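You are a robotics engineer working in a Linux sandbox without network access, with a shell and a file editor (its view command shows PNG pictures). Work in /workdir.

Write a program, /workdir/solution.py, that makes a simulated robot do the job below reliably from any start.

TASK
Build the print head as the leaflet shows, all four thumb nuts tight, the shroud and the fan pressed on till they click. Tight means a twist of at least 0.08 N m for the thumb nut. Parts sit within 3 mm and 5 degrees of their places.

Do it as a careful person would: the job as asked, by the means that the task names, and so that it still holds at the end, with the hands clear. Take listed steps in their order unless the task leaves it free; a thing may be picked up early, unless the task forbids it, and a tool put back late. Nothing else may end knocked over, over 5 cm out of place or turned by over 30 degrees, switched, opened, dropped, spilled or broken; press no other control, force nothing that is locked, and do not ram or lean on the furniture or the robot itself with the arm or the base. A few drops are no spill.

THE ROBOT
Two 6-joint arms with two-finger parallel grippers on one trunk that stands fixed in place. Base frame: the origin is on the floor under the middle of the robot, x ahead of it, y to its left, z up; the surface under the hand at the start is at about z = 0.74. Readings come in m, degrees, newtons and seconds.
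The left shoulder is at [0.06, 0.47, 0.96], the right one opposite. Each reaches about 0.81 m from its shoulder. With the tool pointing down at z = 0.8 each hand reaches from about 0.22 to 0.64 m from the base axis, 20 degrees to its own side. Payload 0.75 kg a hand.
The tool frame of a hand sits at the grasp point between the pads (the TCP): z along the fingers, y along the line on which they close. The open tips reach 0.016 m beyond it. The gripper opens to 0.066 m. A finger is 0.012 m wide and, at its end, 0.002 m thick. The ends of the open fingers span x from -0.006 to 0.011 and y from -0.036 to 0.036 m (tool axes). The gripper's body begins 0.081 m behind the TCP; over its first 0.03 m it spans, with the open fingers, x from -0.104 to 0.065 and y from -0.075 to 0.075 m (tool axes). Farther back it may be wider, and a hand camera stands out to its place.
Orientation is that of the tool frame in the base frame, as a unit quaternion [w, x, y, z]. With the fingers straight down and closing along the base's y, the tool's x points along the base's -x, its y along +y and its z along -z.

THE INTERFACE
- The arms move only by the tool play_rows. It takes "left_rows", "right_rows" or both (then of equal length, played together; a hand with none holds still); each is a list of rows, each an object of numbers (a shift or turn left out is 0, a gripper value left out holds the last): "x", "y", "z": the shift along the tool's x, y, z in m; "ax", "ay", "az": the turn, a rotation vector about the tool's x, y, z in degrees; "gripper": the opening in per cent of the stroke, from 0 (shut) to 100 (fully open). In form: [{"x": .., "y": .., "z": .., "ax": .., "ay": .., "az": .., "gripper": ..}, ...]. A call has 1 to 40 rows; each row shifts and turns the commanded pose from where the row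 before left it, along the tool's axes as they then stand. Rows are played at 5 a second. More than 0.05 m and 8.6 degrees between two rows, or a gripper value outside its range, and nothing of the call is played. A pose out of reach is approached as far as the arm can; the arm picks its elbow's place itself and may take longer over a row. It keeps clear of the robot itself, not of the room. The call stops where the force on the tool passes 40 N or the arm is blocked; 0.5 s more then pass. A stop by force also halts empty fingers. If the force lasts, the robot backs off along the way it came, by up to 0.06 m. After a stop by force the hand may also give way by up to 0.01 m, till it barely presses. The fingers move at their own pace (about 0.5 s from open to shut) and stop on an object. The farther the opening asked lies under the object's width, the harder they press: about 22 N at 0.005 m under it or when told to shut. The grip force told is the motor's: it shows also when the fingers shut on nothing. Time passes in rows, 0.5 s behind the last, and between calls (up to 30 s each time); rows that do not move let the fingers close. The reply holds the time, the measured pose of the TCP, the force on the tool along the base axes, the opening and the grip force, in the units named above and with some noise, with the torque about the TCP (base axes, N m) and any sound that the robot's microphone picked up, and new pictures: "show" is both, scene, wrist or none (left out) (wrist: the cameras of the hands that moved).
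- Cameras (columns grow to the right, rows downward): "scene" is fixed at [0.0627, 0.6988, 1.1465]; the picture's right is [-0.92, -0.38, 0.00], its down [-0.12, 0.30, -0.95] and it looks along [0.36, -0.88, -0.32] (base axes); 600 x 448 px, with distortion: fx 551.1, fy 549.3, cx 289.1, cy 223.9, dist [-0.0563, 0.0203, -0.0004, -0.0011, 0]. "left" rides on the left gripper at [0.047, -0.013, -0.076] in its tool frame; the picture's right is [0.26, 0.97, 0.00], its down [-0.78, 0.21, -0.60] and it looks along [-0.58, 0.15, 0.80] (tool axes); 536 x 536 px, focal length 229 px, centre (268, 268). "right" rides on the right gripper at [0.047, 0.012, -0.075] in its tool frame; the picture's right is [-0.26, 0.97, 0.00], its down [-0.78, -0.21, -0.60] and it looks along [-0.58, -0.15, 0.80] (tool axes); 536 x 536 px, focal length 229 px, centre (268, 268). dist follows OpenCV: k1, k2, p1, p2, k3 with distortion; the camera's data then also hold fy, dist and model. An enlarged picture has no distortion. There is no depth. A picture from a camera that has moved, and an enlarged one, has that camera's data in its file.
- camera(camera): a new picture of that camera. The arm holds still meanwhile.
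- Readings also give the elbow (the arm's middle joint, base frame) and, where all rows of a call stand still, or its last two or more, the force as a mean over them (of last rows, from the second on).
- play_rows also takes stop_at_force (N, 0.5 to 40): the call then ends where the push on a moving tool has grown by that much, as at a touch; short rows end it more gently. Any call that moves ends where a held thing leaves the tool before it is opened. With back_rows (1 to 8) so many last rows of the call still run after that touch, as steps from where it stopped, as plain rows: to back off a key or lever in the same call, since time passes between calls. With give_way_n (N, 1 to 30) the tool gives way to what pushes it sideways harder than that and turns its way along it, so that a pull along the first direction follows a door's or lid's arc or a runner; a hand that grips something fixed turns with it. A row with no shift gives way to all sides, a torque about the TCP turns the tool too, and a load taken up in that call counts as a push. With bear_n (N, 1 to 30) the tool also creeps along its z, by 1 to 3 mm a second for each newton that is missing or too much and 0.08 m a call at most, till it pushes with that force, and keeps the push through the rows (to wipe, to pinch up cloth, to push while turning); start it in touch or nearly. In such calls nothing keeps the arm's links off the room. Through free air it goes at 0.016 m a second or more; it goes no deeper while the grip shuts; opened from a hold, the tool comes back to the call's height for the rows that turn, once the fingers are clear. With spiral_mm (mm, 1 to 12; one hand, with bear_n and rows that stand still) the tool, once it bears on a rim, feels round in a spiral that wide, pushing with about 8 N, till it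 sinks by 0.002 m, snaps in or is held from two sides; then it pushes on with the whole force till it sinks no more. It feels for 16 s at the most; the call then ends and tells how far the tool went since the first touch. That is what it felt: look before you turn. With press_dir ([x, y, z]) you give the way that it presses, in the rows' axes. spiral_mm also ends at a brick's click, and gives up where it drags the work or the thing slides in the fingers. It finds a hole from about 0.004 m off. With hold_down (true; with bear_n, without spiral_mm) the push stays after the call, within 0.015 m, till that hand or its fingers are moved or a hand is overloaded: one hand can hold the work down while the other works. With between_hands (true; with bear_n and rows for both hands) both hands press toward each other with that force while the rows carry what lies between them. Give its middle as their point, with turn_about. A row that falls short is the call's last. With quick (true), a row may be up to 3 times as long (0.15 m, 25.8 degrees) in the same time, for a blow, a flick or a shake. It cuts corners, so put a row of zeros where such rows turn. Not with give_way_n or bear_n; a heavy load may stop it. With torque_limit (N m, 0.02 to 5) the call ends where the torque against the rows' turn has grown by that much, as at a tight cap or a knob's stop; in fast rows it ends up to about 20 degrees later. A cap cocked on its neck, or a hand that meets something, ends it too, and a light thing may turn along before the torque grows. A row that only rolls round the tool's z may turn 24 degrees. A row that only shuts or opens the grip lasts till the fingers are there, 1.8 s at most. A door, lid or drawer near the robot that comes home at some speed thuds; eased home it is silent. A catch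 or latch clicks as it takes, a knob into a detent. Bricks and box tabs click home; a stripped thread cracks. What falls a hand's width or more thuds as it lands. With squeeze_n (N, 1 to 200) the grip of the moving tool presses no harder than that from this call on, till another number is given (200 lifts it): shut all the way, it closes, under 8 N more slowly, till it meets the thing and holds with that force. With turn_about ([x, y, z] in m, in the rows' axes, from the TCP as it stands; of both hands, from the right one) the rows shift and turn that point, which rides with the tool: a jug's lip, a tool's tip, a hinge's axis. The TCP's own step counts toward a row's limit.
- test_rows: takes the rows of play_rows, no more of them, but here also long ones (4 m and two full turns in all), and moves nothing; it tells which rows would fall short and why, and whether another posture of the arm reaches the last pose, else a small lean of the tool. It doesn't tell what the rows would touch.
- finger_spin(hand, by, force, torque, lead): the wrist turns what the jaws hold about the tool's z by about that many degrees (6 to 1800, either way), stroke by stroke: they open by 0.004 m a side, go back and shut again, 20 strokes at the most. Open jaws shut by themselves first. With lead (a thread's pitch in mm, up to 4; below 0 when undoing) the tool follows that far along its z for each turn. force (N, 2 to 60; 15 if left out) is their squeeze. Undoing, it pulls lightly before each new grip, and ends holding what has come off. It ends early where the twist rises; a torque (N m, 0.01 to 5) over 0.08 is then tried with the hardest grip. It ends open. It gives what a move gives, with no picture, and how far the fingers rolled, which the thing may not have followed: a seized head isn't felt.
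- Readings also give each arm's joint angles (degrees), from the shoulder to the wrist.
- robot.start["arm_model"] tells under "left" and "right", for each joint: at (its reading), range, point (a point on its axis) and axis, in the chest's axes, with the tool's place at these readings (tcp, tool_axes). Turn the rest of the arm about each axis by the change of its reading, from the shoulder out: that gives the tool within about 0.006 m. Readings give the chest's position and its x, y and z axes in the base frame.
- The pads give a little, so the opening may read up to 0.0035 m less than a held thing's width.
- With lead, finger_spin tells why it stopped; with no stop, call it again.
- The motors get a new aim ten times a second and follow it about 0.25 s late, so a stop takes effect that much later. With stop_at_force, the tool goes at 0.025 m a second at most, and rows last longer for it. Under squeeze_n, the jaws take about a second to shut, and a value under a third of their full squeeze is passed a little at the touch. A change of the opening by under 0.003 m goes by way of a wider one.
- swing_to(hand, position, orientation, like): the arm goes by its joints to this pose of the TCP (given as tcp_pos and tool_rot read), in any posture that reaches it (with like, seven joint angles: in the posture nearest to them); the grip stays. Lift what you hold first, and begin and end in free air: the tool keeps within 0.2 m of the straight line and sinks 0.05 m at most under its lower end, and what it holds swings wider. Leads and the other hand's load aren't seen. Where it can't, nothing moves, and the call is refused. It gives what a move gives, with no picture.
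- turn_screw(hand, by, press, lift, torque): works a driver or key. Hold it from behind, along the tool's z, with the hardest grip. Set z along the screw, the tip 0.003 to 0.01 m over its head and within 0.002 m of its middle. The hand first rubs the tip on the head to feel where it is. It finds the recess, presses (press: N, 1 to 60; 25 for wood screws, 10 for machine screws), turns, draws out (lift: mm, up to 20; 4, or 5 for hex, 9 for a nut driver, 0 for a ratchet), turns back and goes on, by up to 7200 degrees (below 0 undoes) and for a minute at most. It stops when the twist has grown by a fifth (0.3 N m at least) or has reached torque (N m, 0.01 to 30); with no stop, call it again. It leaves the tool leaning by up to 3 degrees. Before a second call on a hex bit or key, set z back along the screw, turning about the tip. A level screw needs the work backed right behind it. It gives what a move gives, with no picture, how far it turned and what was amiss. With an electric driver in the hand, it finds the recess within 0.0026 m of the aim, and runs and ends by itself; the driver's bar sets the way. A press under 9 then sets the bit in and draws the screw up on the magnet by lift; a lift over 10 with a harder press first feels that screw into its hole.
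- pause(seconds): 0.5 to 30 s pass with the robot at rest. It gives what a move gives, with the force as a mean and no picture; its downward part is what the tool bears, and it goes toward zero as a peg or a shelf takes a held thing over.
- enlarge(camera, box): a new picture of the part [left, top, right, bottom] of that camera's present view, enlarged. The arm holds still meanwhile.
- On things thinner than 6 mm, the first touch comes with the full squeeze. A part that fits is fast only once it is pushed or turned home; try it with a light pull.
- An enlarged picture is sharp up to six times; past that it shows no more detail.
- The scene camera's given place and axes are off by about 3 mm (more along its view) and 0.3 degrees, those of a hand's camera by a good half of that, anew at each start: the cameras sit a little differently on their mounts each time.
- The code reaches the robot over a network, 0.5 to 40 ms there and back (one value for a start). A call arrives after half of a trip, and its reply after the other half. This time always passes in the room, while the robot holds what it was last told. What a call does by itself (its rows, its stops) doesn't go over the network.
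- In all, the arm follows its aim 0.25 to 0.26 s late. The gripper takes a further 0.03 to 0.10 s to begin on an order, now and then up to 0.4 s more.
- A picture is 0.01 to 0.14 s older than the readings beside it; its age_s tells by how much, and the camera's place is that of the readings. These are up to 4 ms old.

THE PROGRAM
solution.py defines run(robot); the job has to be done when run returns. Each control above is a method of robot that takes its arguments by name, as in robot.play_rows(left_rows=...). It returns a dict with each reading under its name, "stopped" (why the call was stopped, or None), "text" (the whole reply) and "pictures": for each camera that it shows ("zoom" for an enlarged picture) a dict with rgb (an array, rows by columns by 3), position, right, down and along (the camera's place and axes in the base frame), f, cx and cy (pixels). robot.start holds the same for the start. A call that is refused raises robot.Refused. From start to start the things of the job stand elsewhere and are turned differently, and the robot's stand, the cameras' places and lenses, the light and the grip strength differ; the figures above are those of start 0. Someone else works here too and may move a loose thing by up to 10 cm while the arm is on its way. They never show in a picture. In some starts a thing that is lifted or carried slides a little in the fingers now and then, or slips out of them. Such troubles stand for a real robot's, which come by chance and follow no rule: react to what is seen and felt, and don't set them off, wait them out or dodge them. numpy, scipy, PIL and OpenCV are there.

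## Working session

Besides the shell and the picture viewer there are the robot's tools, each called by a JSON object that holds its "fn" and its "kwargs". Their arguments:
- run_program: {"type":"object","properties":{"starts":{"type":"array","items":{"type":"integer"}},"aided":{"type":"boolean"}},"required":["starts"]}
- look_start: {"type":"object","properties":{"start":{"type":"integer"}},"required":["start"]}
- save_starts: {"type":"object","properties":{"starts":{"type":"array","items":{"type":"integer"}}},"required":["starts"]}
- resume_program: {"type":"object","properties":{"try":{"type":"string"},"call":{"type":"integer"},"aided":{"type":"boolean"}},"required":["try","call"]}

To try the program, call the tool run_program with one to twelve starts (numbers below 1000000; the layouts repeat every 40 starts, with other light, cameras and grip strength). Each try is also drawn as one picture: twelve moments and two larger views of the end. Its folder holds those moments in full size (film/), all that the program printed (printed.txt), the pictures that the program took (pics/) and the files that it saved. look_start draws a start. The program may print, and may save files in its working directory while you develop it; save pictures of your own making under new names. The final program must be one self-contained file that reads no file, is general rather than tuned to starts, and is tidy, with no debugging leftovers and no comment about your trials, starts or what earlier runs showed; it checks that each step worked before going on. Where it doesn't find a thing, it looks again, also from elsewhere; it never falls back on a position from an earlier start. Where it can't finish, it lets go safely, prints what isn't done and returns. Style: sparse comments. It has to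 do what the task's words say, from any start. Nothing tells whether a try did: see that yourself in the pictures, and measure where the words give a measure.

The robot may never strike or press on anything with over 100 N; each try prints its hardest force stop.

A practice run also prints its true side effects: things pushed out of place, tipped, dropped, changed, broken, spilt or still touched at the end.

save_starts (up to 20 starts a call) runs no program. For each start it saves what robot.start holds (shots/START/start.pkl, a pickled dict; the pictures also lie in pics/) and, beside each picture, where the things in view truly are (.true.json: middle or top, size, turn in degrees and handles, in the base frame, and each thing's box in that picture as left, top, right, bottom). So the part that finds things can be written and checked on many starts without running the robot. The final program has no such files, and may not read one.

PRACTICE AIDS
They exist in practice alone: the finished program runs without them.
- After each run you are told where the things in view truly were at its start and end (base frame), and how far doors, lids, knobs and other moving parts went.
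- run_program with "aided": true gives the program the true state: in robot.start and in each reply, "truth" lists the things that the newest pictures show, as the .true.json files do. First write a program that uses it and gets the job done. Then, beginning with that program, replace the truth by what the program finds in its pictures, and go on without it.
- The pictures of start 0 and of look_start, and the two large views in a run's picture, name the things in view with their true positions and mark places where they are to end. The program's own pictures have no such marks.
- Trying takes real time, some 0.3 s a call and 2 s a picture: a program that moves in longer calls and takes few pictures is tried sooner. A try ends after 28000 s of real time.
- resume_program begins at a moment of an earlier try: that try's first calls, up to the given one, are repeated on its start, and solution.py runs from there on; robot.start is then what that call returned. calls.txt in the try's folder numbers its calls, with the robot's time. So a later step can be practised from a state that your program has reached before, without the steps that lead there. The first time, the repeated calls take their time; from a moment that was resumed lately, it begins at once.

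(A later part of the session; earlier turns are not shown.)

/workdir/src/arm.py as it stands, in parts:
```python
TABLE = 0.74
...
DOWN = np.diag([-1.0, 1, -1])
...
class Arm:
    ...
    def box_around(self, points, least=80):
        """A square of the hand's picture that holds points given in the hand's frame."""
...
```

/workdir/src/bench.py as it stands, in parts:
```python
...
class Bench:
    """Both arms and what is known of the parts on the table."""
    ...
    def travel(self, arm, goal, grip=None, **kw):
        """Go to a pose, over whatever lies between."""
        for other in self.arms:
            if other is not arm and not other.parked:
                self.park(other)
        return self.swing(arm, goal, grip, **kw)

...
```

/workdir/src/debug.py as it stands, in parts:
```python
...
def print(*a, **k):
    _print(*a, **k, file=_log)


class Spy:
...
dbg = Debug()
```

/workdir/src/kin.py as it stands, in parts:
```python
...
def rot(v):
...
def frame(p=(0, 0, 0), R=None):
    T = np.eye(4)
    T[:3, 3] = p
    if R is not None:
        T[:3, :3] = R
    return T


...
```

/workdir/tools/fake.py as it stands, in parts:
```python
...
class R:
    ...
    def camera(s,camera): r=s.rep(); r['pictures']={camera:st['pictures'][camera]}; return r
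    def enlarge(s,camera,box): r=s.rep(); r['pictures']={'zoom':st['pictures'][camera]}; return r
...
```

```bash
cd /workdir; cat src/plan.py src/find.py src/bench.py src/handle.py
```

```text
PAD = np.array([0.0035, 0, 0.012])
TIPS = np.array([(x, 0, 0.016) for x in (-0.0013, 0.0085)])
PASS = {'plate': 0.42, 'mount': 0.45, 'hotend': 0.35, 'shroud': 0.45, 'fan': 0.45, 'wheel': 0.5, 'nut': 0.5, 'round': 0.45, 'hex': 0.45}
ROUND = ('round', 'wheel', 'nut')
ANY = range(0, 360, 15)
# Where the fingers may close on each kind: place (mm), headings (degrees), width and height of the tips (mm).
GRIPS = {
    'round': [((0, 0), ANY, 12, 1.5)],
    'hex': [((0, 0), range(0, 360, 60), 12, 1.5)],
    'wheel': [((0, 0), ANY, 24, 2)],
    'nut': [((0, 0), ANY, 19.4, 3.5)],
    'mount': [((0, 4), (90, 270), 29.8, 10)],
    'hotend': [((0, 2), (90, 270), 22, 12)],
    'shroud': [((0, 0), range(0, 360, 90), 46, 19)],
    'fan': [((0, 0), range(0, 360, 90), 40, 3)],
    'plate': [(at, ANY, 5, DECK + 8) for at in POSTS],
}
TURNS = {'round': ANY, 'hex': ANY, 'wheel': ANY, 'nut': ANY, 'mount': [0], 'hotend': [0], 'shroud': [0, 180], 'fan': range(0, 360, 90)}
STEEPEST = {'round': 20, 'hex': 20, 'wheel': 20, 'nut': 0, 'mount': 20, 'hotend': 20, 'shroud': 10, 'fan': 10}


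class Grasp:
    """A pose of the hand in a part's frame."""

    def __init__(self, kind, at, yaw, width, height, tilt):
        R = rot([0, 0, np.radians(yaw)]) @ rot([0, -np.radians(tilt), 0]) @ DOWN
        pad = R @ (PAD - [0.003 * (kind == 'nut' and not tilt), 0, 0])
        self.T = frame([at[0] / 1000 - pad[0], at[1] / 1000 - pad[1], height / 1000 - (TIPS @ R[2]).min()], R)
        self.width, self.tilt = width / 1000, tilt
        self.opening = min(self.width + 0.018, STROKE)
        self.cost = (tilt / 15) ** 2 + 0.3 * (tilt != 0)


def grasps(kind, steepest):
    tilts = [t for t in (0, 10, -10, 20, -20, 30, -30, 38, 45) if abs(t) <= steepest]
    return [Grasp(kind, at, yaw, width, height, tilt) for at, yaws, width, height in GRIPS[kind] for yaw in yaws for tilt in tilts]


def strain(arm, T):
    """A quick measure of how awkward poses are for an arm."""
    out = T[..., :3, 3] - T[..., :3, 2] * arm.chain.hand - arm.shoulder
    length = np.linalg.norm(out, axis=-1)
    spare = arm.chain.stretch - length
    x, y = -T[..., 0, 0], -T[..., 1, 0]
    roll = np.arctan2(out[..., 0] * y - out[..., 1] * x, out[..., 0] * x + out[..., 1] * y)
    return np.where((spare > 0.012) & (length > 0.27), 0.04 / np.maximum(spare, 0.01) + 0.12 * roll ** 2, np.inf)


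def workable(bench, arm, T, width, part, cache):
    """The added cost of a pose once reach and neighbours are checked; infinite where it won't do."""
    key = (arm.side, round(width, 4), *np.round(T[:3] + 1e-7, 4).ravel())
    if key not in cache:
        cache[key] = np.inf
        if all(arm.solve(shifted(T, UP * z), 0.006) is not None for z in (0, 0.045)):
            room = bench.room(shifted(T, UP * 0.003), width, part)
            if room > 0.002:
                cache[key] = 0.012 / room - 1
    return cache[key]


def plan_move(bench, part, seats, steepest, cache, worth=None, limit=np.inf):
    """The best (cost, arm, grasp, seat) that takes a part to one of the seats; worth adds a cost by the hand's poses there."""
    options, source, choices = [], part.T, grasps(part.kind, steepest)
    for arm in bench.arms:
        for grasp in choices:
            first = grasp.cost + strain(arm, source @ grasp.T) + 0.15 * arm.parked
            if first < limit:
                ends = seats @ grasp.T
                costs = first + strain(arm, ends) + (worth(ends) if worth else 0)
                options += [(costs[i], arm, grasp, seats[i]) for i in np.argsort(costs)[:12] if costs[i] < limit]
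    best = None
    for cost, arm, grasp, seat in sorted(options, key=lambda o: o[0]):
        if cost >= limit:
            break
        cost += workable(bench, arm, source @ grasp.T, grasp.opening, part, cache)
        if cost < limit:
            cost += workable(bench, arm, seat @ grasp.T, grasp.width + 0.008, part, cache)
        if cost < limit and min(clearance(shape, F, part.shape, np.eye(4)) for shape, F in
                                hand_parts(grasp.T, grasp.opening) + [(SHAPES['palm'], grasp.T)]) > 0.002:
            limit, best = cost, (cost, arm, grasp, seat)
    return best


def upright(arm, points, height):
    """The strain of a hand that points straight down over these places."""
    poses = np.tile(np.eye(4), (len(points), 1, 1))
    out = points[:, :2] - arm.shoulder[:2]
    poses[:, :2, 0], poses[:, 2, 2] = -out, -1
    poses[:, :2, 3], poses[:, 2, 3] = points[:, :2], TABLE + height
    return strain(arm, poses)


def outline(part, T):
    return cv2.convexHull(apply(T, part.shape.corners)[:, :2].astype(np.float32))[:, 0]


def apart(hull, points):
    """How far points lie outside a convex outline, at the least."""
    side = np.roll(hull, -1, 0) - hull
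    normal = side[:, ::-1] * [1, -1] / (np.linalg.norm(side, axis=1)[:, None] + 1e-12)
    return (points @ normal.T - (normal * hull).sum(1)).max(1)


def plate_places(bench):
    """Places for the plate where the hands reach its posts well, each with the parts in its way; best first."""
    plate, places = bench.plate, []
    others = [(p, outline(p, p.T)) for p in bench.lying(plate)]
    poses = [frame([x, y, TABLE]) @ turned(heading(plate.T) + a) for x in np.arange(0.28, 0.47, 0.01)
             for y in np.arange(-0.2, 0.201, 0.0125) for a in np.radians([0, -22, 22])]
    for T in [plate.T] + poses:
        points = apply(T, np.c_[np.vstack([POSTS, [0, 0]]), np.zeros(5)] / 1000)
        costs = np.array([upright(arm, points, 0.09) for arm in bench.arms])
        cost = costs.min(0).sum() + 0.5 * np.minimum(costs.max(0), 3).sum() + 1.5 * (not np.allclose(T, plate.T))
        hull = outline(plate, T)
        if cost < np.inf and bench.table.holds(hull, 0.012):
            gaps = [(p, min(apart(hull, edge).min(), apart(edge, hull).min())) for p, edge in others]
            blocking = [p for p, d in gaps if d < 0.014]
            cost += sum(0.7 + 20 * p.shape.radius for p in blocking) + sum(0.3 for _, d in gaps if 0.014 <= d < 0.03)
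            places.append((cost, T, blocking))
    return sorted(places, key=lambda o: o[0])


def plan_relay(bench, part, arms, keep_free=None):
    """A move that lays a part down clear of the rest, where one of these arms reaches it well."""
    points = np.array([(x, y, TABLE) for x in np.arange(0.2, 0.6, 0.0125) for y in np.arange(-0.36, 0.361, 0.0125)])
    span = np.linalg.norm(part.shape.corners[:, :2], axis=1).max()
    hulls = [outline(p, p.T) for p in bench.lying(part)] + ([] if keep_free is None else [keep_free])
    free = np.min([apart(hull, points[:, :2]) for hull in hulls] + [bench.table.margin(points) + 0.006], axis=0) - span
    costs = np.min([upright(arm, points, 0.06) for arm in arms], axis=0) * 3 + 2 * np.linalg.norm(points - part.T[:3, 3], axis=1)
    costs = np.where(free > 0.016, costs + 0.03 / np.clip(free, 0.01, 0.04), np.inf)
    turns = np.array([turned(heading(part.T) + a) for a in np.radians(range(0, 360, 20))])
    keep = np.flatnonzero(costs < np.inf)
    if not len(keep):
        return None
    seats = np.concatenate([frame(points[i]) @ turns for i in keep])
    return plan_move(bench, part, seats, 45, {}, lambda _: np.repeat(costs[keep], len(turns)))


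SIZES = [(0.042, 1.75, ('plate', 'mount')), (0.019, 2.0, ('shroud', 'fan', 'hotend')),
         (0.0095, 1.8, ('wheel', 'nut')), (0.0055, 1.9, ('round', 'hex'))]


def foreign(view):
    """Where a picture shows something other than wood, be that in shade or overexposed."""
    r, g, b = np.moveaxis(view.norm + 0.03, -1, 0)
    g = np.where(view.rgb[..., 1] > 240, np.maximum(g, b), g)
    r = np.where(view.rgb[..., 0] > 240, np.maximum(r, g), r)
    tone = np.log(np.dstack([g, r / g, b / g]))
    bare = ((g > 0.36) & (np.abs(tone[..., 1]) < 0.11) & (np.abs(tone[..., 2]) < 0.16)).astype(np.float32)
    weight = cv2.GaussianBlur(bare, (0, 0), 9) + 1e-3
    local = cv2.GaussianBlur(tone * bare[..., None], (0, 0), 9) / weight[..., None]
    odd = (np.linalg.norm((tone - local) / [0.45, 0.09, 0.13], axis=2) > 1) | (weight < 0.15)
    return cv2.morphologyEx(odd.astype(np.uint8), cv2.MORPH_CLOSE, np.ones((3, 3), np.uint8))


class Table:
    """A map of the table top, seen from above."""

    CELL, LOW = 0.002, np.array([0.1, -0.56])

    def __init__(self):
        self.votes = np.zeros((330, 560), np.float32)
        cells = np.moveaxis(np.indices(self.votes.shape), 0, -1)
        self.points = np.dstack([self.LOW + cells * self.CELL, np.full(self.votes.shape, TABLE + 0.003)])
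        self.depth = None

    def flatten(self, view, blockers):
        """Which cells a picture shows, and which of them aren't bare."""
        coarse = self.points[1::3, 1::3]
        seen = view.open_to(coarse.reshape(-1, 3), blockers).reshape(coarse.shape[:2])
        seen &= np.linalg.norm(coarse - view.T[:3, 3], axis=2) < 1.8 * (view.T[2, 3] - TABLE)
        seen = cv2.resize(seen.astype(np.float32), self.votes.shape[::-1]) > 0.9
        return seen.astype(np.float32), seen * view.sample(foreign(view).astype(np.float32), view.project(self.points)[0])

    def spots(self, view, blockers):
        """Places where something of a part's size stands out, with the kinds of that size; large ones first."""
        seen, odd = self.flatten(view, blockers)
        for radius, wider, kinds in SIZES:
            k = radius / self.CELL
            n = int(k * wider + 2)
            d = np.hypot(*np.mgrid[-n:n + 1, -n:n + 1])
            (inside, a), (around, b) = ([cv2.filter2D(m, -1, (zone / zone.sum()).astype(np.float32)) for m in (odd, seen)]
                                        for zone in (d <= k, np.abs(d - k * wider) < 1.5))
            score = (inside / (a + 1e-3) - around / (b + 1e-3)) * (a > 0.8) * (b > 0.5)
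            while True:
                _, best, _, (j, i) = cv2.minMaxLoc(score)
                if best < 0.38:
                    break
                cv2.circle(score, (j, i), int(1.5 * k) + 1, 0, -1)
                yield self.points[i, j], kinds, best


class Part:
    """A loose part; it rests on the table unless a hand holds it at the pose grip."""

    def __init__(self, kind, filt, T, sigma):
        self.kind, self.shape, self.filt = kind, SHAPES[kind], filt
        self.at = filt.add([T[0, 3], T[1, 3], heading(T)], sigma)
        self.grip, self.seen = None, 0.0

    @property
    def T(self):
        x, y, yaw = self.filt.x[self.at]
        return frame([x, y, TABLE], rot([0, 0, yaw]))

    def put(self, T, sigma):
        self.filt.reset(self.at, [T[0, 3], T[1, 3], heading(T)], sigma)


class Bench:
    """Both arms and what is known of the parts on the table."""

    def __init__(self, robot):
        self.filt = Filter()
        self.arms = [Arm(robot, side, self.filt) for side in ('left', 'right')]
        self.parts, self.plate, self.table = [], None, Table()

    def lying(self, but=None):
        return [p for p in self.parts if p.grip is None and p is not but]

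    def sight(self, arm, view, part):
        """Match one part in a picture and learn from it where the part and the hand are."""
        view.T, T = arm.pose() @ arm.eye, part.T
        uv, c = view.project(apply(T, part.shape.centre))
        size = part.shape.radius * view.f / max(c[2], 0.01)
        if c[2] < 0.02 or size < 4 or (uv < -size).any() or (uv > view.size + size).any():
            return None
        H = -arm.slopes(T[:3, 3])
        H[[0, 1, 5], part.at] = np.eye(3)
        ray = (T[:3, 3] - view.T[:3, 3]) / np.linalg.norm(T[:3, 3] - view.T[:3, 3])
        pixel, span = c[2] / view.f, part.shape.radius
        edge = 0.00008 + 0.25 * pixel
        noise = np.diag([edge ** 2] * 3 + [(edge / span) ** 2] * 3)
        noise[:3, :3] += np.outer(ray, ray) * (edge * c[2] / span) ** 2
        others = [(p.shape, p.T, 0.001) for p in self.lying(part) if np.linalg.norm(p.T[:2, 3] - T[:2, 3]) < 0.15]
        cov = H @ self.filt.P @ H.T
        body = locate(view, part.shape, T, cov + noise / 4, arm.blockers() + others)
        good = body.count >= 16 and body.score > PASS[part.kind] and body.surprise < 30
        dbg.fit(view, part, body, good, T)  #DBG
        if good:
            damp = np.linalg.inv(np.eye(6) + body.info @ noise)
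            self.filt.update(H, damp @ body.info, damp @ (body.info @ gap(body.T, T) + body.pull))
        return good if body.count >= 16 else None

    def look(self, arm, box=None):
        """Take a picture; tells for each part whether it was found (None: out of sight)."""
        view = arm.picture(box)
        found = {part: self.sight(arm, view, part) for part in sorted(self.lying(), key=lambda p: -p.shape.radius)}
        view.T = arm.pose() @ arm.eye
        dbg.view(view, arm)  #DBG
        return view, found

    def fit_grip(self, arm, view, sigma):
        part, T = arm.held, view.T
        view.T = arm.eye
        lever = np.eye(6)
        lever[:3, 3:] = np.cross(np.eye(3), part.grip[:3, 3] - PAD).T
        cov = lever @ spread(sigma) @ lever.T
        body = locate(view, part.shape, part.grip, cov, [(s, F, 0.0006) for s, F in hand_parts(np.eye(4), arm.width)])
        dbg.grip(view, part, body, arm)  #DBG
        view.T = T
        if body.score > PASS[part.kind]:
            part.grip = body.T
        return body.score > PASS[part.kind]

    def room(self, T, width, part=None, within=0.012):
        """The least distance between a hand at this pose and anything on the bench."""
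        pieces = hand_parts(T, width) + [(SHAPES['palm'], T)]
        least = min(within, apply(T, SHAPES['palm'].corners)[:, 2].min() - TABLE - 0.005)
        for other in self.lying(part):
            place = other.T
            for shape, F in pieces:
                least = min(least, clearance(shape, F, other.shape, place, within))
        return least

    def rise(self, arm, T, margin):
        """How far a hand at this pose must rise to pass over what lies there."""
        pieces = hand_parts(T, arm.width) + [(SHAPES['palm'], T)] + ([(arm.held.shape, T @ arm.held.grip)] if arm.held else [])
        pts = np.vstack([apply(F, shape.pts[::3]) for shape, F in pieces])
        need = TABLE - pts[:, 2].min()
        for other in self.lying():
            near = np.linalg.norm(pts[:, :2] - apply(other.T, other.shape.centre)[:2], axis=1) < other.shape.radius + 0.02
            if near.any():
                need = max(need, TABLE + other.shape.corners[:, 2].max() - pts[near, 2].min())
        return need + margin

    def travel(self, arm, goal, grip=None, **kw):
        """Go to a pose, over whatever lies between."""
        for other in self.arms:
            if other is not arm and not other.parked:
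                self.park(other)
        return self.swing(arm, goal, grip, **kw)

    def swing(self, arm, goal, grip=None, **kw):
        end = arm.solve(goal)
        if end is None:
            return False
        start, margin = arm.pose(), 0.014 if arm.held else 0.025
        n = int(max(np.linalg.norm(gap(goal, start)[:3]) / 0.04, np.abs(end - arm.q).max() / 0.13)) + 1
        joints = np.linspace(arm.q, end, n + 1)
        poses = [arm.pose(q) for q in joints]
        level = np.linspace(start[2, 3], goal[2, 3], n + 1)
        need = np.array([T[2, 3] + self.rise(arm, T, margin) for T in poses])
        need = np.max([need, np.r_[need[1:], 0], np.r_[0, need[:-1]]], axis=0)
        if n < 2:
            need[:] = 0
        path = [arm.chain.ik(shifted(arm.chain.fk(q), UP * (z - T[2, 3])), q) for q, T, z in zip(joints, poses, np.maximum(level, need))]
        if need[0] < start[2, 3]:
            path = path[1:]
        if need[-1] > goal[2, 3]:
            path.append(end)
        return arm.follow(path, grip, **kw)

    def park(self, arm):
        self.swing(arm, frame([0.33, 0.4 * arm.sign, TABLE + 0.2], rot([0, 0, -0.25 * arm.sign]) @ DOWN))
        arm.parked = True


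SWAY = np.array([0.0015, 0.0003, 0.001, 0.01, 0.04, 0.02])


def pick(bench, arm, part, grasp):
    """Take a part up; False if it isn't where it was seen or the fingers come away empty."""
    def goal(height=0.0):
        return shifted(part.T @ grasp.T, UP * height)

    bench.filt.loosen(part.at, [0.001, 0.001, 0.02 * (part.kind not in ROUND)])
    bench.travel(arm, goal(0.045), grasp.opening)
    if not bench.look(arm)[1][part]:
        return False
    arm.settle(goal(0.016), PAD, across=0.002, height=0.005, tries=3)
    bench.look(arm)
    arm.move(goal())
    arm.settle(goal(), PAD, across=0.0013, height=0.0015, lean=0.035, tries=4)
    arm.jaws(0)
    dbg.true(part.kind, part.T[:3, 3])  #DBG
    print('    closed', arm.width, arm.miss(goal(), PAD) * MM)  #DBG
    if not grasp.width - 0.0045 < arm.width < grasp.width + 0.002:
        arm.jaws(grasp.opening)
        arm.move(goal(0.03))
        return False
    part.grip = inv(arm.pose()) @ part.T
    part.grip = frame([0, -apply(part.grip, apply(grasp.T, PAD))[1], 0]) @ part.grip
    arm.held = part
    arm.move(shifted(arm.pose(), UP * 0.014), still=0)
    return True


def inspect(bench, arm, sigma=SWAY):
    """A close look at the part in the hand and at what lies behind it."""
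    part = arm.held
    view = arm.picture(arm.box_around(apply(part.grip, part.shape.corners), 110))
    good = bench.fit_grip(arm, view, sigma)
    if part is not bench.plate:
        bench.sight(arm, view, bench.plate)
    dbg.view(view, arm)  #DBG
    return good


def release(bench, arm, width):
    part, T = arm.held, arm.pose() @ arm.held.grip
    arm.jaws(min(width + 0.008, STROKE))
    part.grip, arm.held = None, None
    part.put(T, [0.0015, 0.0015, 0.03 * (part.kind not in ROUND)])


def set_down(bench, arm, seat, width):
    part = arm.held

    def goal(height=0.0):
        return shifted(seat, UP * height) @ inv(part.grip)

    bench.travel(arm, goal(0.015))
    bench.look(arm)
    inspect(bench, arm)
    arm.move(goal(-0.0015))
    print('    down', arm.miss(goal(), PAD) * MM, arm.press)  #DBG
    release(bench, arm, width)
    arm.move(shifted(arm.pose(), UP * 0.04))
    bench.look(arm)
    dbg.true(part.kind, part.T[:3, 3])  #DBG


def insert(bench, arm, seat, lead):
    """Lower the held part to its seat on the plate, which it first meets lead above that."""
    part, plate = arm.held, bench.plate

    def goal(height=0.0):
        return shifted(plate.T @ seat, UP * height) @ inv(part.grip)

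    def height():
        return -arm.miss(goal(), part.grip[:3, 3])[2]

    bench.travel(arm, goal(lead + 0.014))
    for attempt in range(6):
        bench.look(arm)
        inspect(bench, arm)
        arm.settle(goal(lead + 0.0035), part.grip[:3, 3], across=0.0012, height=0.002)
        bench.look(arm)
        arm.settle(goal(lead + 0.003), part.grip[:3, 3], across=0.0006, height=0.0022)
        dbg.true(part.kind, (arm.pose() @ part.grip)[:3, 3])  #DBG
        dbg.true('plate', plate.T[:3, 3])  #DBG
        first = max(lead - 0.007, -0.002)
        arm.move(goal(first), 0.003)
        print('    in', arm.miss(goal(lead), part.grip[:3, 3]) * MM, 'press %.1f' % arm.press, arm.force)  #DBG
        if height() < max(lead - 0.0035, 0.001):
            break
        arm.move(goal(lead + 0.008))
        bench.filt.loosen(plate.at, [0.001, 0.001, 0.015])
    else:
        return False
    if first > 0:
        arm.move(goal(-0.001), 0.007)
        print('    home', arm.miss(goal(), part.grip[:3, 3]) * MM, 'press %.1f' % arm.press, arm.force)  #DBG
    bench.filt.loosen(plate.at, [0.001, 0.001, 0.015])
    bench.look(arm)
    inspect(bench, arm)
    print('    seated', gap(arm.pose() @ part.grip, plate.T @ seat) * MM)  #DBG
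    return True
```

```bash
cd /workdir; cat src/base.py src/t5.py src/t7.py src/debug.py view/oldtable.py tools/build.py tools/fake.py
```

```text
def seed(bench, robot):
    for t in robot.truth:
        kind = NAMES.get(t['name'])
        if kind:
            p = Part(kind, bench.filt, frame([*t['centre'][:2], TABLE], rot([0, 0, np.radians(t['yaw'])])), [0.002, 0.002, 0.03 * (kind not in ROUND)])
            bench.parts.append(p)
    bench.plate = [p for p in bench.parts if p.kind == 'plate'][0]
    bench.pieces = [(SHAPES['plate'], np.eye(4))]
    for p in bench.parts:
        bench.table.cover(outline(p, p.T))


def calibrate(bench):
    for arm in bench.arms:
        views = []
        for x, y, z, yaw, tilt in ((0.33, 0.14, 0.2, -0.6, -0.2), (0.38, 0.06, 0.12, -0.2, -0.1), (0.36, 0.1, 0.14, -1.7, 0), (0.42, 0.2, 0.18, 2.2, 0)):
            bench.travel(arm, frame([x, y * arm.sign, TABLE + z], rot([0, 0, yaw * arm.sign]) @ rot([0, -tilt, 0]) @ DOWN))
            if not views:
                views.append(arm.picture(arm.box_around(np.array([[0, 0.04, 0.016], [0, -0.04, 0.016], [0.02, 0.05, -0.02], [0.02, -0.05, -0.02]]))))
                arm.fit_fingers(views)
            view = bench.look(arm)[0]
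            bench.table.see(view, arm.blockers())
        print(arm.side, bench.filt.x[arm.offsets] * 57.3, bench.filt.x[arm.shift] * 1000)
    cv2.imwrite('table.png', bench.table.bare[::-1, ::-1] * 255)


def relay(bench, part, plan):
    cost, arm, grasp, seat = plan
    print('== relay', part.kind, part.T[:2, 3], '->', seat[:2, 3], arm.side, 'cost %.1f' % cost, 'tilt', grasp.tilt)
    if pick(bench, arm, part, grasp):
        set_down(bench, arm, seat, grasp.width)
        return True
    print('PICK FAILED')


def site_plate(bench):
    plate = bench.plate
    cost, T, blocking = plate_places(bench)[0]
    print('== site', cost, T[:2, 3], [p.kind for p in blocking])
    for part in blocking:
        relay(bench, part, plan_relay(bench, part, bench.arms, outline(plate, T)))
    relay(bench, plate, plan_move(bench, plate, T[None], 45, {}))


def fit_part(bench, kind, seat, lead):
    plate = bench.plate
    for _ in range(3):
        seats = np.array([plate.T @ seat @ turned(np.radians(a)) for a in TURNS[kind]])
        facing = lambda T: 0.5 * (1 - T[:, :2, 0] @ (plate.T[:2, 3] - seats[0, :2, 3]) / 0.05) * (kind in ROUND + ('hex',))
        t0, cache, best = time.time(), {}, None
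        loose = [p for p in bench.lying() if p.kind == kind]
        for p in loose:
            plan = plan_move(bench, p, seats, STEEPEST[kind], cache, facing, best[0][0] if best else 9)
            best = (plan, p) if plan else best
        if best:
            break
        arm = min(bench.arms, key=lambda a: upright(a, seats[:1, :3, 3], 0.09)[0])
        plans = [(plan_relay(bench, p, [arm]), p) for p in loose]
        print('plan %.1f s' % (time.time() - t0))
        plan, p = min([o for o in plans if o[0]], key=lambda o: o[0][0])
        relay(bench, p, plan)
    (cost, arm, grasp, place), part = best
    print('==', kind, part.T[:2, 3], arm.side, 'cost %.1f' % cost, 'tilt', grasp.tilt, 'plan %.1f s' % (time.time() - t0))
    local = inv(plate.T) @ place
    if not pick(bench, arm, part, grasp):
        raise RuntimeError('PICK FAILED')
    if lead and not insert(bench, arm, local, lead):
        raise RuntimeError('INSERT FAILED')
    return arm, part, grasp, local


def finish(bench, arm, part, grasp, local):
    release(bench, arm, grasp.width)
    bench.parts.remove(part)
    bench.pieces.append((part.shape, local))
    bench.plate.shape = Shape.joined(bench.pieces)
    arm.move(shifted(arm.pose(), UP * 0.04))
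    bench.look(arm)
    dbg.true(part.kind, (bench.plate.T @ local)[:3, 3])
    dbg.true('plate', bench.plate.T[:3, 3])
    dbg.save(bench, part.kind)


STEPS = [('round', 0, 0), ('round', 1, 0), ('hex', 2, 0), ('hex', 3, 0)] + [('wheel', i, 9) for i in range(4)] + [('mount', None, 19)]


def begin(robot):
    robot = dbg.robot = Spy(robot)
    if STATE:
        bench = loads(zlib.decompress(base64.b64decode(STATE)))
        dbg.n = 500
        for arm in bench.arms:
            arm.robot = robot
        return bench
    bench = Bench(robot)
    seed(bench, robot)
    calibrate(bench)
    dbg.save(bench, 'cal')
    site_plate(bench)
    dbg.save(bench, 'plate')
    return bench




def tr(bench, at):
    print('     T', [(t['centre'], t['yaw'], t['tilt']) for t in dbg.robot.truth
                     if t['name'] == 'carriage plate' or t['name'] == 'thumb nut' and np.linalg.norm(np.array(t['centre'][:2]) - at[:2]) < 0.02])


def comes_along(bench, arm):
    plate = bench.plate
    scores = []
    for lift in (0, 0.007):
        if lift:
            arm.move(shifted(arm.pose(), UP * lift))
        view = arm.picture()
        scores.append(refine(view, Body(plate.shape, plate.T, spread([0.0012] * 3 + [0.005] * 3), arm.blockers())).score)
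        dbg.view(view, arm)
    print('    pull', scores)
    return scores[1] < 0.75 * scores[0]


def nut(bench, post, light, hard):
    plate = bench.plate
    arm, part, grasp, seat = fit_part(bench, 'nut', frame(np.r_[POSTS[post], DECK + 27.5] / 1000), 0)
    lead = 0.0075
    END, up, turns = np.radians(168), 0.005, 0

    def goal(height=0.0):
        return shifted(plate.T @ seat, UP * height) @ inv(part.grip)

    q = arm.solve(goal(lead + 0.014))
    seat = seat @ turned(q[5] * arm.chain.clockwise + np.radians(160))
    bench.travel(arm, goal(lead + 0.014))
    for attempt in range(8):
        bench.look(arm)
        inspect(bench, arm)
        arm.settle(goal(lead + 0.0035), part.grip[:3, 3], across=0.0012, height=0.002)
        bench.look(arm)
        if not arm.settle(goal(lead + 0.003), part.grip[:3, 3], across=0.0006, height=0.0022):
            continue
        arm.move(goal(lead - 0.005), 0.003)
        arm.lean(light)
        bench.filt.loosen(plate.at, [0.001, 0.001, 0.015])
        inspect(bench, arm)
        e = arm.miss(goal(), part.grip[:3, 3])
        print('    in', e * MM, 'press %.1f' % arm.press, arm.force)
        q0 = arm.wound
        if np.hypot(*e[:2]) < 0.0016:
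            arm.roll(END - arm.wound)
            bench.filt.loosen(plate.at, [0.001, 0.001, 0.015])
            bench.look(arm)
            inspect(bench, arm)
            e = arm.miss(goal(), part.grip[:3, 3])
            print('    turned', e * MM, 'press %.1f' % arm.press, arm.force)
        turns, rest = (arm.wound - q0) / 2 / np.pi, arm.pose()
        if np.hypot(*e[:2]) < 0.0014 and -e[2] < 0.0047:
            break
        if comes_along(bench, arm):
            arm.move(rest)
            arm.lean(light)
            break
        arm.roll(q0 - arm.wound)
    bench.parts.remove(part)
    arm.held = None

    def where():
        return apply(inv(arm.pose()) @ plate.T @ seat, [0, 0, up]) * 1000

    def see():
        view = arm.picture()
        pivot = frame((plate.T @ seat)[:3, 3])
        poses = [pivot @ turned(a) @ inv(pivot) @ plate.T for a in np.radians(np.arange(-40, 5, 2))]
        score, k, _ = search(view, plate.shape, poses, 5, arm.blockers())[0]
        plate.put(poses[k], [0.002, 0.002, 0.03])
        bench.sight(arm, view, plate)
        dbg.view(view, arm)
        tr(bench, (plate.T @ seat)[:3, 3])
        print('    where', where(), arm.width, 'yaw %.1f' % np.degrees(heading(plate.T)))

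    def steps(n):
        out = []
        for i in range(n):
            arm.roll(np.radians(3))
            out.append(arm.twist)
        print('    twist', np.array(out), '%.3f' % np.mean(out[1:]), 'press %.1f' % arm.press, arm.force, arm.width)

    def hold(z, x=0.0005):
        v = arm.pose()[:3, 0]
        return frame(apply(plate.T @ seat, [0, 0, up + z]), rot([0, 0, np.arctan2(-v[1], -v[0])]) @ DOWN) @ frame([-x, 0, -0.016])

    tip = np.array([0, 0, 0.016])
    while True:
        up = max(0.005 - 0.0008 * turns, 0)
        plate.shape = Shape.joined(bench.pieces + [(part.shape, shifted(seat, UP * up))])
        arm.lean(0, [opening(0.026)])
        if turns > 4.4:
            break
        arm.roll(-END - arm.wound)
        see()
        arm.settle(hold(0.005), tip, across=0.0013, height=0.002, tries=4)
        arm.jaws(0)
        if arm.width < 0.015:
            print('EMPTY')
            return
        q0 = arm.wound
        arm.lean(light)
        p0 = arm.press
        arm.roll(END - arm.wound)
        turns += (arm.wound - q0) / 2 / np.pi
        print('  stroke', 'turns %.2f' % turns, 'twist %.3f' % arm.twist, 'press %.1f %.1f' % (p0, arm.press), 'w', arm.width, 'z %.1f' % (arm.pose()[2, 3] * 1000), 'clock', dbg.clock)
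    print('CALL', dbg.robot.calls)
    dbg.save(bench, 'spun')
    for stroke in range(2):
        arm.move(hold(0.015), still=0)
        arm.roll(-END - arm.wound, after=[opening(0.013)])
        see()
        arm.settle(hold(0.0125, 0), tip, across=0.0007, height=0.002, lean=0.012)
        arm.move(hold(0.008, 0), 0.003)
        print('    on top', where(), arm.press)
        arm.lean(9)
        print('    press %.1f' % arm.press, arm.force)
        arm.roll(np.radians(220 if stroke else 300))
        up = max(up - 0.0007, 0)
        plate.shape = Shape.joined(bench.pieces + [(part.shape, shifted(seat, UP * up))])
        see()
        arm.lean(0)
    for f, x0, limit in ((20, 0.003, 0.1), (20, 0.003, 0.12), (26, 0.003, 0.12), (26, 0.003, 0.15), (26, 0.0, 0.12), (26, 0.003, 0.18)):
        arm.move(hold(0.014, 0), still=0, grip=0.012)
        v = plate.T[:3, 3] - (plate.T @ seat)[:3, 3]
        x = arm.pose()[:3, 0]
        w = arm.wound + np.arctan2(x[1], x[0]) - np.arctan2(v[1], v[0]) - 0.2
        w = np.clip((w + np.pi) % (2 * np.pi) - np.pi, -END, END - 0.5)
        arm.roll(w - arm.wound)
        see()
        arm.settle(hold(0.0125, x0), tip, across=0.0007, height=0.002, lean=0.012)
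        arm.move(hold(0.008, x0), 0.003)
        arm.bear(f)
        p0, q0 = arm.press, arm.wound
        print('    on', where())
        free = arm.roll(np.radians(24), 2.5, torque_limit=limit)
        print('  TRIAL f', f, x0, 'press %.1f' % p0, 'limit', limit, 'free' if free else 'FIRED', 'rolled %.1f' % np.degrees(arm.wound - q0), 'twist %.3f' % arm.twist, arm.force)
        see()
        arm.lean(0)
    bench.pieces.append((part.shape, seat))
    plate.shape = Shape.joined(bench.pieces)
    bench.filt.loosen(plate.at, [0.002, 0.002, 0.05])
    arm.move(shifted(arm.pose(), UP * 0.025))
    if not bench.look(arm)[1][plate]:
        raise RuntimeError('plate lost')
    tr(bench, (plate.T @ seat)[:3, 3])
    dbg.save(bench, 'nut')


def push(bench, arm, part, local, top, width):
    plate = bench.plate
    x = arm.pose()[:3, 0]
    R = rot([0, 0, np.arctan2(-x[1], -x[0])]) @ DOWN
    hold = lambda z: frame(apply(plate.T @ local, [0, 0, top + 0.016 + z]) - R[:, 0] * 0.0035, R)
    arm.move(hold(0.012), grip=width)
    arm.settle(hold(0.004), [0, 0, 0.016], across=0.0015, height=0.003)
    arm.move(hold(-0.002), 0.003)
    for f in (8, 14, 20, 26, 32):
        if arm.clicked:
            break
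        ok = arm.bear(f)
        print('    bear', f, ok, arm.miss(hold(0), [0, 0, 0.016]) * MM, 'press %.1f' % arm.press, arm.force, dbg.clock)
    arm.lean(0)
    arm.move(shifted(arm.pose(), UP * 0.03))
    bench.filt.loosen(plate.at, [0.002, 0.002, 0.05])
    bench.look(arm)
    dbg.true(part.kind, (bench.plate.T @ local)[:3, 3])
    dbg.true('plate', bench.plate.T[:3, 3])
    dbg.save(bench, part.kind + 'pressed')


def run(robot):
    bench = begin(robot)
    for arm in bench.arms:
        arm.aim, arm.clicked = None, False
        arm.take(robot.start)
    plate = bench.plate
    bench.pieces = [(s, shifted(T, UP * 0.0003 * (i > 0))) for i, (s, T) in enumerate(bench.pieces)]
    plate.shape = Shape.joined(bench.pieces)
    bench.filt.loosen(plate.at, [0.003, 0.003, 0.03])
    bench.look(bench.arms[0])
    nut(bench, 1, 4, 14)
    finish(bench, *fit_part(bench, 'hotend', frame([0, 0.003, (DECK + 27.3) / 1000]), 0.012))
    for kind, z, lead, top, width in (('shroud', 27.3, 0.010, 0.026, 0.034), ('fan', 53.3, 0.005, 0.010, 0.010)):
        arm, part, grasp, local = fit_part(bench, kind, frame([0, 0, (DECK + z) / 1000]), lead)
        finish(bench, arm, part, grasp, local)
        push(bench, arm, part, local, top, width)
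        arm.clicked = False


SURVEY = [(0.30, 0.17, 0.24, -0.2, 0), (0.44, 0.2, 0.22, -0.1, 0), (0.53, 0.2, 0.19, -0.2, 0.2), (0.40, 0.05, 0.15, -1.7, 0), (0.42, 0.27, 0.17, 2.0, 0)]


def run(robot):
    robot = dbg.robot = Spy(robot)
    bench = Bench(robot)
    pickle.dump({k: v for k, v in robot.start.items()}, open('start.pkl', 'wb'))
    for arm in bench.arms:
        for k, (x, y, z, yaw, tilt) in enumerate(SURVEY):
            ok = bench.travel(arm, frame([x, y * arm.sign, TABLE + z], rot([0, 0, yaw * arm.sign]) @ rot([0, -tilt, 0]) @ DOWN))
            if not k:
                view = arm.picture(arm.box_around(np.array([[0, 0.04, 0.016], [0, -0.04, 0.016], [0.02, 0.05, -0.02], [0.02, -0.05, -0.02]])))
                dbg.view(view, arm)
                arm.fit_fingers([view])
            view = arm.picture()
            print('WIDE', arm.side, k, ok)
            dbg.view(view, arm)
            done = []
            for at, kinds, score in list(bench.table.spots(view, arm.blockers(margin=0.002)))[:40]:
                radius = max(SHAPES[kind].radius for kind in kinds) + 0.008
                if k < 3 and not any(np.linalg.norm(at - p) < 0.006 for p in done) and len(done) < 14:
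                    done.append(at)
                    zoom = arm.picture(arm.box_around(apply(inv(arm.pose()), at + radius * np.vstack([np.eye(3), -np.eye(3)])), 80))
                    print('ZOOM', at[:2] * 1000, kinds, '%.2f' % score)
                    dbg.view(zoom, arm)


import pickle, time, base64, zlib
np.set_printoptions(precision=2, suppress=True, linewidth=200)
NAMES = {'carriage plate': 'plate', 'round spacer': 'round', 'hex spacer': 'hex', 'carriage wheel': 'wheel', 'thumb nut': 'nut',
         'hot end mount': 'mount', 'hot end': 'hotend', 'fan shroud': 'shroud', 'hot end fan': 'fan'}
MM = np.r_[[1000] * 3, [57.3] * 3]


_log = open('log.txt', 'w', buffering=1)
_print = print


def print(*a, **k):
    _print(*a, **k, file=_log)


class Spy:
    def __init__(self, robot):
        self.robot, self.start, self.Refused, self.calls, self.last = robot, robot.start, robot.Refused, 0, robot.start
        self.truth, self.said = robot.start.get('truth', []), set()

    def __getattr__(self, name):
        def call(**kw):
            r = getattr(self.robot, name)(**kw)
            self.calls += 1
            self.last = r
            dbg.clock = r.get('clock', dbg.clock)
            if r.get('truth'):
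                self.truth = r['truth']
            for l in r.get('text', '').split('\n'):
                if l and not l.startswith(('left', 'right', 'chest', 'clock', 'truth')) and (l[:14] not in self.said or 'click' in l or 'thud' in l or 'crack' in l):
                    self.said.add(l[:14])
                    print('  TEXT', self.calls, l[:200], [k for k in r if k not in self.start and not k.startswith(('left', 'right'))])
            return r
        return call


class Debug:
    def __init__(self):
        self.n, self.fits, self.clock, self.notes, self.robot = 0, [], 0, [], None

    def fit(self, view, part, body, good, T):
        idx, _ = view.edges(body.shape, body.T, body.blockers, 600)
        if len(idx):
            self.fits.append((view.project(apply(body.T, body.shape.pts[idx]))[0], good))
        if body.count >= 16:
            self.notes.append('%s%s %.2f/%d s%.0f %s' % ('' if good else '!', part.kind, body.score, body.count, getattr(body, 'surprise', 0),
                                                      (gap(body.T, T)[:3] * 1000).round(1).tolist()))

    def grip(self, view, part, body, arm):
        idx, _ = view.edges(body.shape, body.T, body.blockers, 600)
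        self.fits.append((view.project(apply(body.T, body.shape.pts[idx]))[0], 2))
        print('    grip %.2f/%d s%.0f' % (body.score, body.count, getattr(body, 'surprise', 0)), body.T[:3, 3] * 1000, 'moved', gap(body.T, part.grip) * MM, 'w', arm.width)

    def view(self, view, arm):
        self.n += 1
        im = view.rgb[..., ::-1].copy()
        cv2.imwrite('r%03d.png' % self.n, im)
        pickle.dump(dict(f=view.f, c=view.c, T=view.T, eye=arm.eye, width=arm.width, side=arm.side, wood=view.wood, fits=self.fits,
                         held=arm.held and (arm.held.kind, arm.held.grip), truth=self.robot.truth, q=arm.q), open('r%03d.pkl' % self.n, 'wb'))
        print('   pic %d (call %d, %.0f s)' % (self.n, self.robot.calls, self.clock), '; '.join(self.notes[:5]), '+%d/%d' % (sum(n[0] != '!' for n in self.notes[5:]), len(self.notes[5:])))
        self.fits, self.notes = [], []

    def move(self, arm, before, path, aims, still, push):
        with open('moves.pkl', 'ab') as f:
            pickle.dump(dict(side=arm.side, q0=before[0], t0=before[1], path=np.array(path), aims=np.array(aims), q1=arm.q, t1=arm.torques, still=still, push=push,
                             r=arm.lever(arm.q), held=arm.held and arm.held.kind), f)

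    def true(self, kind, near):
        ts = [t for t in self.robot.truth if NAMES.get(t['name']) == kind]
        if ts:
            t = min(ts, key=lambda t: np.linalg.norm(np.array(t['centre'][:2]) - near[:2]))
            print('    TRUE', kind, t['centre'], 'yaw', t.get('yaw'), 'tilt', t.get('tilt'), t.get('foot_top_z'), 'mine', (near * 1000).round(1))

    def save(self, bench, tag):
        robots = [a.robot for a in bench.arms]
        for a in bench.arms:
            a.robot = None
        try:
            open('state_%03d_%s.pkl' % (self.robot.calls, tag), 'wb').write(dumps(bench))
        finally:
            for a, r in zip(bench.arms, robots):
                a.robot = r


def dumps(obj):
    import io
    class P(pickle.Pickler):
        def persistent_id(self, o):
            if isinstance(o, type) and globals().get(o.__name__) is o and o.__module__ == Debug.__module__:
                return ('class', o.__name__)
            for k, s in SHAPES.items():
                if o is s:
                    return ('shape', k)
            if isinstance(o, dict) and 'pictures' in o and 'arm_model' not in o and o['pictures']:
                o['pictures'] = {}
    f = io.BytesIO()
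    P(f).dump(obj)
    return f.getvalue()


def loads(data):
    import io
    class U(pickle.Unpickler):
        def persistent_load(self, p):
            return globals()[p[1]] if p[0] == 'class' else SHAPES[p[1]]
    return U(io.BytesIO(data)).load()


dbg = Debug()
class Table:
    """A map of where bare table top has been seen."""

    CELL, LOW = 0.004, np.array([0.08, -0.56])

    def __init__(self):
        self.bare = np.zeros((190, 280), np.uint8)
        cells = np.indices(self.bare.shape).reshape(2, -1).T
        self.points = np.c_[self.LOW + cells * self.CELL, np.full(len(cells), TABLE)]
        self.depth = None

    def see(self, view, blockers):
        near = np.flatnonzero(np.linalg.norm(self.points - view.T[:3, 3], axis=1) < 2.2 * (view.T[2, 3] - TABLE))
        near = near[view.open_to(self.points[near], blockers)]
        u, v = np.round(view.project(self.points[near])[0]).astype(int).T
        self.bare.flat[near[view.bare[v, u]]] = 1
        self.depth = None

    def cover(self, hull):
        self.bare.flat[apart(hull, self.points[:, :2]) < 0.016] = 1
        self.depth = None

    def margin(self, points):
        """How far points lie inside the table's known part."""
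        if self.depth is None:
            closed = cv2.morphologyEx(self.bare, cv2.MORPH_CLOSE, np.ones((4, 4), np.uint8))
            self.depth = cv2.distanceTransform(closed, cv2.DIST_L2, 5) * self.CELL
        i, j = np.clip(np.round((points[:, :2] - self.LOW) / self.CELL).astype(int), 0, np.array(self.bare.shape) - 1).T
        return self.depth[i, j]

    def holds(self, hull, margin):
        rim = np.vstack([hull + (np.roll(hull, 1, 0) - hull) * t for t in np.arange(0, 1, 0.2)])
        return self.margin(rim).min() >= margin


"""build.py main [state.pkl] | build.py final"""
import sys,re,base64,zlib,os
main=sys.argv[1]
mods=[m for m in ['kin','shape','models','see','arm','plan','find','bench','handle'] if os.path.exists(f'/workdir/src/{m}.py')]
src=''.join(open(f'/workdir/src/{m}.py').read().rstrip('\n')+'\n' for m in mods)
if main=='final':
    src+=open('/workdir/src/job.py').read()
    src='\n'.join(l for l in src.split('\n') if not l.endswith('#DBG'))
else:
    src+=open('/workdir/src/debug.py').read()
    src+='\nSTATE = %r\n'%(base64.b64encode(zlib.compress(open(sys.argv[2],'rb').read())) if len(sys.argv)>2 else None)
    src+=open('/workdir/src/base.py').read() if main in('t5','t6','t7') else ''
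    src+=open(f'/workdir/src/{main}.py').read()
compile(src,'solution.py','exec')
open('/workdir/solution.py','w').write(src)
print(len(src.split('\n')),'lines')
# kinematic stand-in to catch plain bugs: no pictures of use
import sys,os,pickle,json,numpy as np
os.makedirs('/tmp/fk',exist_ok=True); os.chdir('/tmp/fk')
g={'__name__':'sol'}; exec(compile(open('/workdir/solution.py').read(),'/workdir/solution.py','exec'),g)
s=int(sys.argv[1]); st=pickle.load(open(f'/workdir/shots/{s}/start.pkl','rb'))
th={}
for c in ['scene','left','right']:
    for t in json.load(open(f'/workdir/shots/{s}/pics/000_{c}.true.json'))['things']: th[tuple(t['centre'])]=t
st['truth']=list(th.values())
from scipy.spatial.transform import Rotation
class R:
    start=st
    class Refused(Exception): pass
    def __init__(s):
        s.c={h:g['Chain'](st,h) for h in('left','right')}; s.q={h:s.c[h].read(st,h) for h in s.c}; s.w={h:.066 for h in s.c}; s.t=0
    def rep(s):
        r={'stopped':None,'text':'','pictures':{},'clock':s.t}
        for h in s.c:
            T,p,_=s.c[h].links(s.q[h]); x,y,z,w=Rotation.from_matrix(T[:3,:3]).as_quat()
            r.update({h+'_tcp_pos':T[:3,3],h+'_tool_rot':[w,x,y,z],h+'_elbow':p[2],h+'_joint angles':np.insert(np.degrees(s.q[h]),2,0),h+'_grip_width':s.w[h],h+'_force':[0,0,0],h+'_ft_torque':[0,0,0]})
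        return r
    def play_rows(s,**kw):
        for h in s.c:
            for row in kw.get(h+'_rows',[]):
                v=np.array([row.get(k,0) for k in('x','y','z','ax','ay','az')]); assert np.linalg.norm(v[:3])<=.05 and np.linalg.norm(v[3:])<=8.6,v
                s.q[h]=s.c[h].ik(s.c[h].fk(s.q[h])@g['frame'](v[:3],g['rot'](np.radians(v[3:]))),s.q[h]); s.t+=.2
                if 'gripper' in row: s.w[h]=row['gripper']*.00066 or s.w[h]-.019
        s.t+=.5
        return s.rep()
    def camera(s,camera): r=s.rep(); r['pictures']={camera:st['pictures'][camera]}; return r
    def enlarge(s,camera,box): r=s.rep(); r['pictures']={'zoom':st['pictures'][camera]}; return r
g['Arm'].dead_band=lambda s,q:np.zeros((2,6))
g['Arm'].fit_fingers=lambda s,v:None
g['Table'].see=lambda s,v,b:s.bare.__setitem__((slice(40,150),slice(40,240)),1)
g['Bench'].fit_grip=lambda *a:True
old=g['Bench'].sight
def sight(self,arm,view,part):
    x,P=self.filt.x.copy(),self.filt.P.copy(); old(self,arm,view,part); self.filt.x,self.filt.P=x,P; return True
g['Bench'].sight=sight
g['run'](R())
```

View /workdir/start0/pics/000_scene.png

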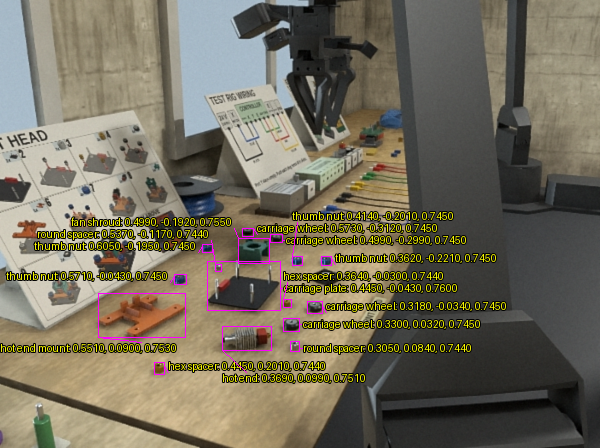

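```bash
cd /workdir; cat > src/t7.py <<'EOF'


SURVEY = [(0.29, 0.17, 0.24, -0.2, 0), (0.42, 0.24, 0.22, -0.05, 0), (0.5, 0.14, 0.2, -0.3, 0.25), (0.40, 0.05, 0.15, -1.7, 0), (0.42, 0.27, 0.17, 2.0, 0)]


def run(robot):
    robot = dbg.robot = Spy(robot)
    bench = Bench(robot)
    pickle.dump({k: v for k, v in robot.start.items()}, open('start.pkl', 'wb'))
    for arm in bench.arms:
        for k, (x, y, z, yaw, tilt) in enumerate(SURVEY):
            ok = bench.travel(arm, frame([x, y * arm.sign, TABLE + z], rot([0, 0, yaw * arm.sign]) @ rot([0, -tilt, 0]) @ DOWN))
            out = {'q': arm.q, 'ok': ok, 'width': arm.width}
            r = robot.camera(camera=arm.side)
            out['wide'], out['truth'] = r['pictures'][arm.side], r['truth']
            if not k:
                box = arm.box_around(np.array([[0, 0.04, 0.016], [0, -0.04, 0.016], [0.02, 0.05, -0.02], [0.02, -0.05, -0.02]]))
                out['fingers'] = robot.enlarge(camera=arm.side, box=[int(v) for v in box])['pictures']['zoom']
            edges = [0, 179, 357, 536]
            out['tiles'] = []
            for i in range(3):
                for j in range(3):
                    box = [edges[j], edges[i], edges[j] + 179, edges[i] + 179]
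                    out['tiles'].append((box, robot.enlarge(camera=arm.side, box=box)['pictures']['zoom']))
            pickle.dump(out, open('survey_%s_%d.pkl' % (arm.side, k), 'wb'))
            print(arm.side, k, ok)
EOF
python3 tools/build.py t7; df -h /workdir | tail -1; du -sh runs
```

```text
1544 lines
/dev/vda        252G  2.6G   79G   4% /
937M	runs
```

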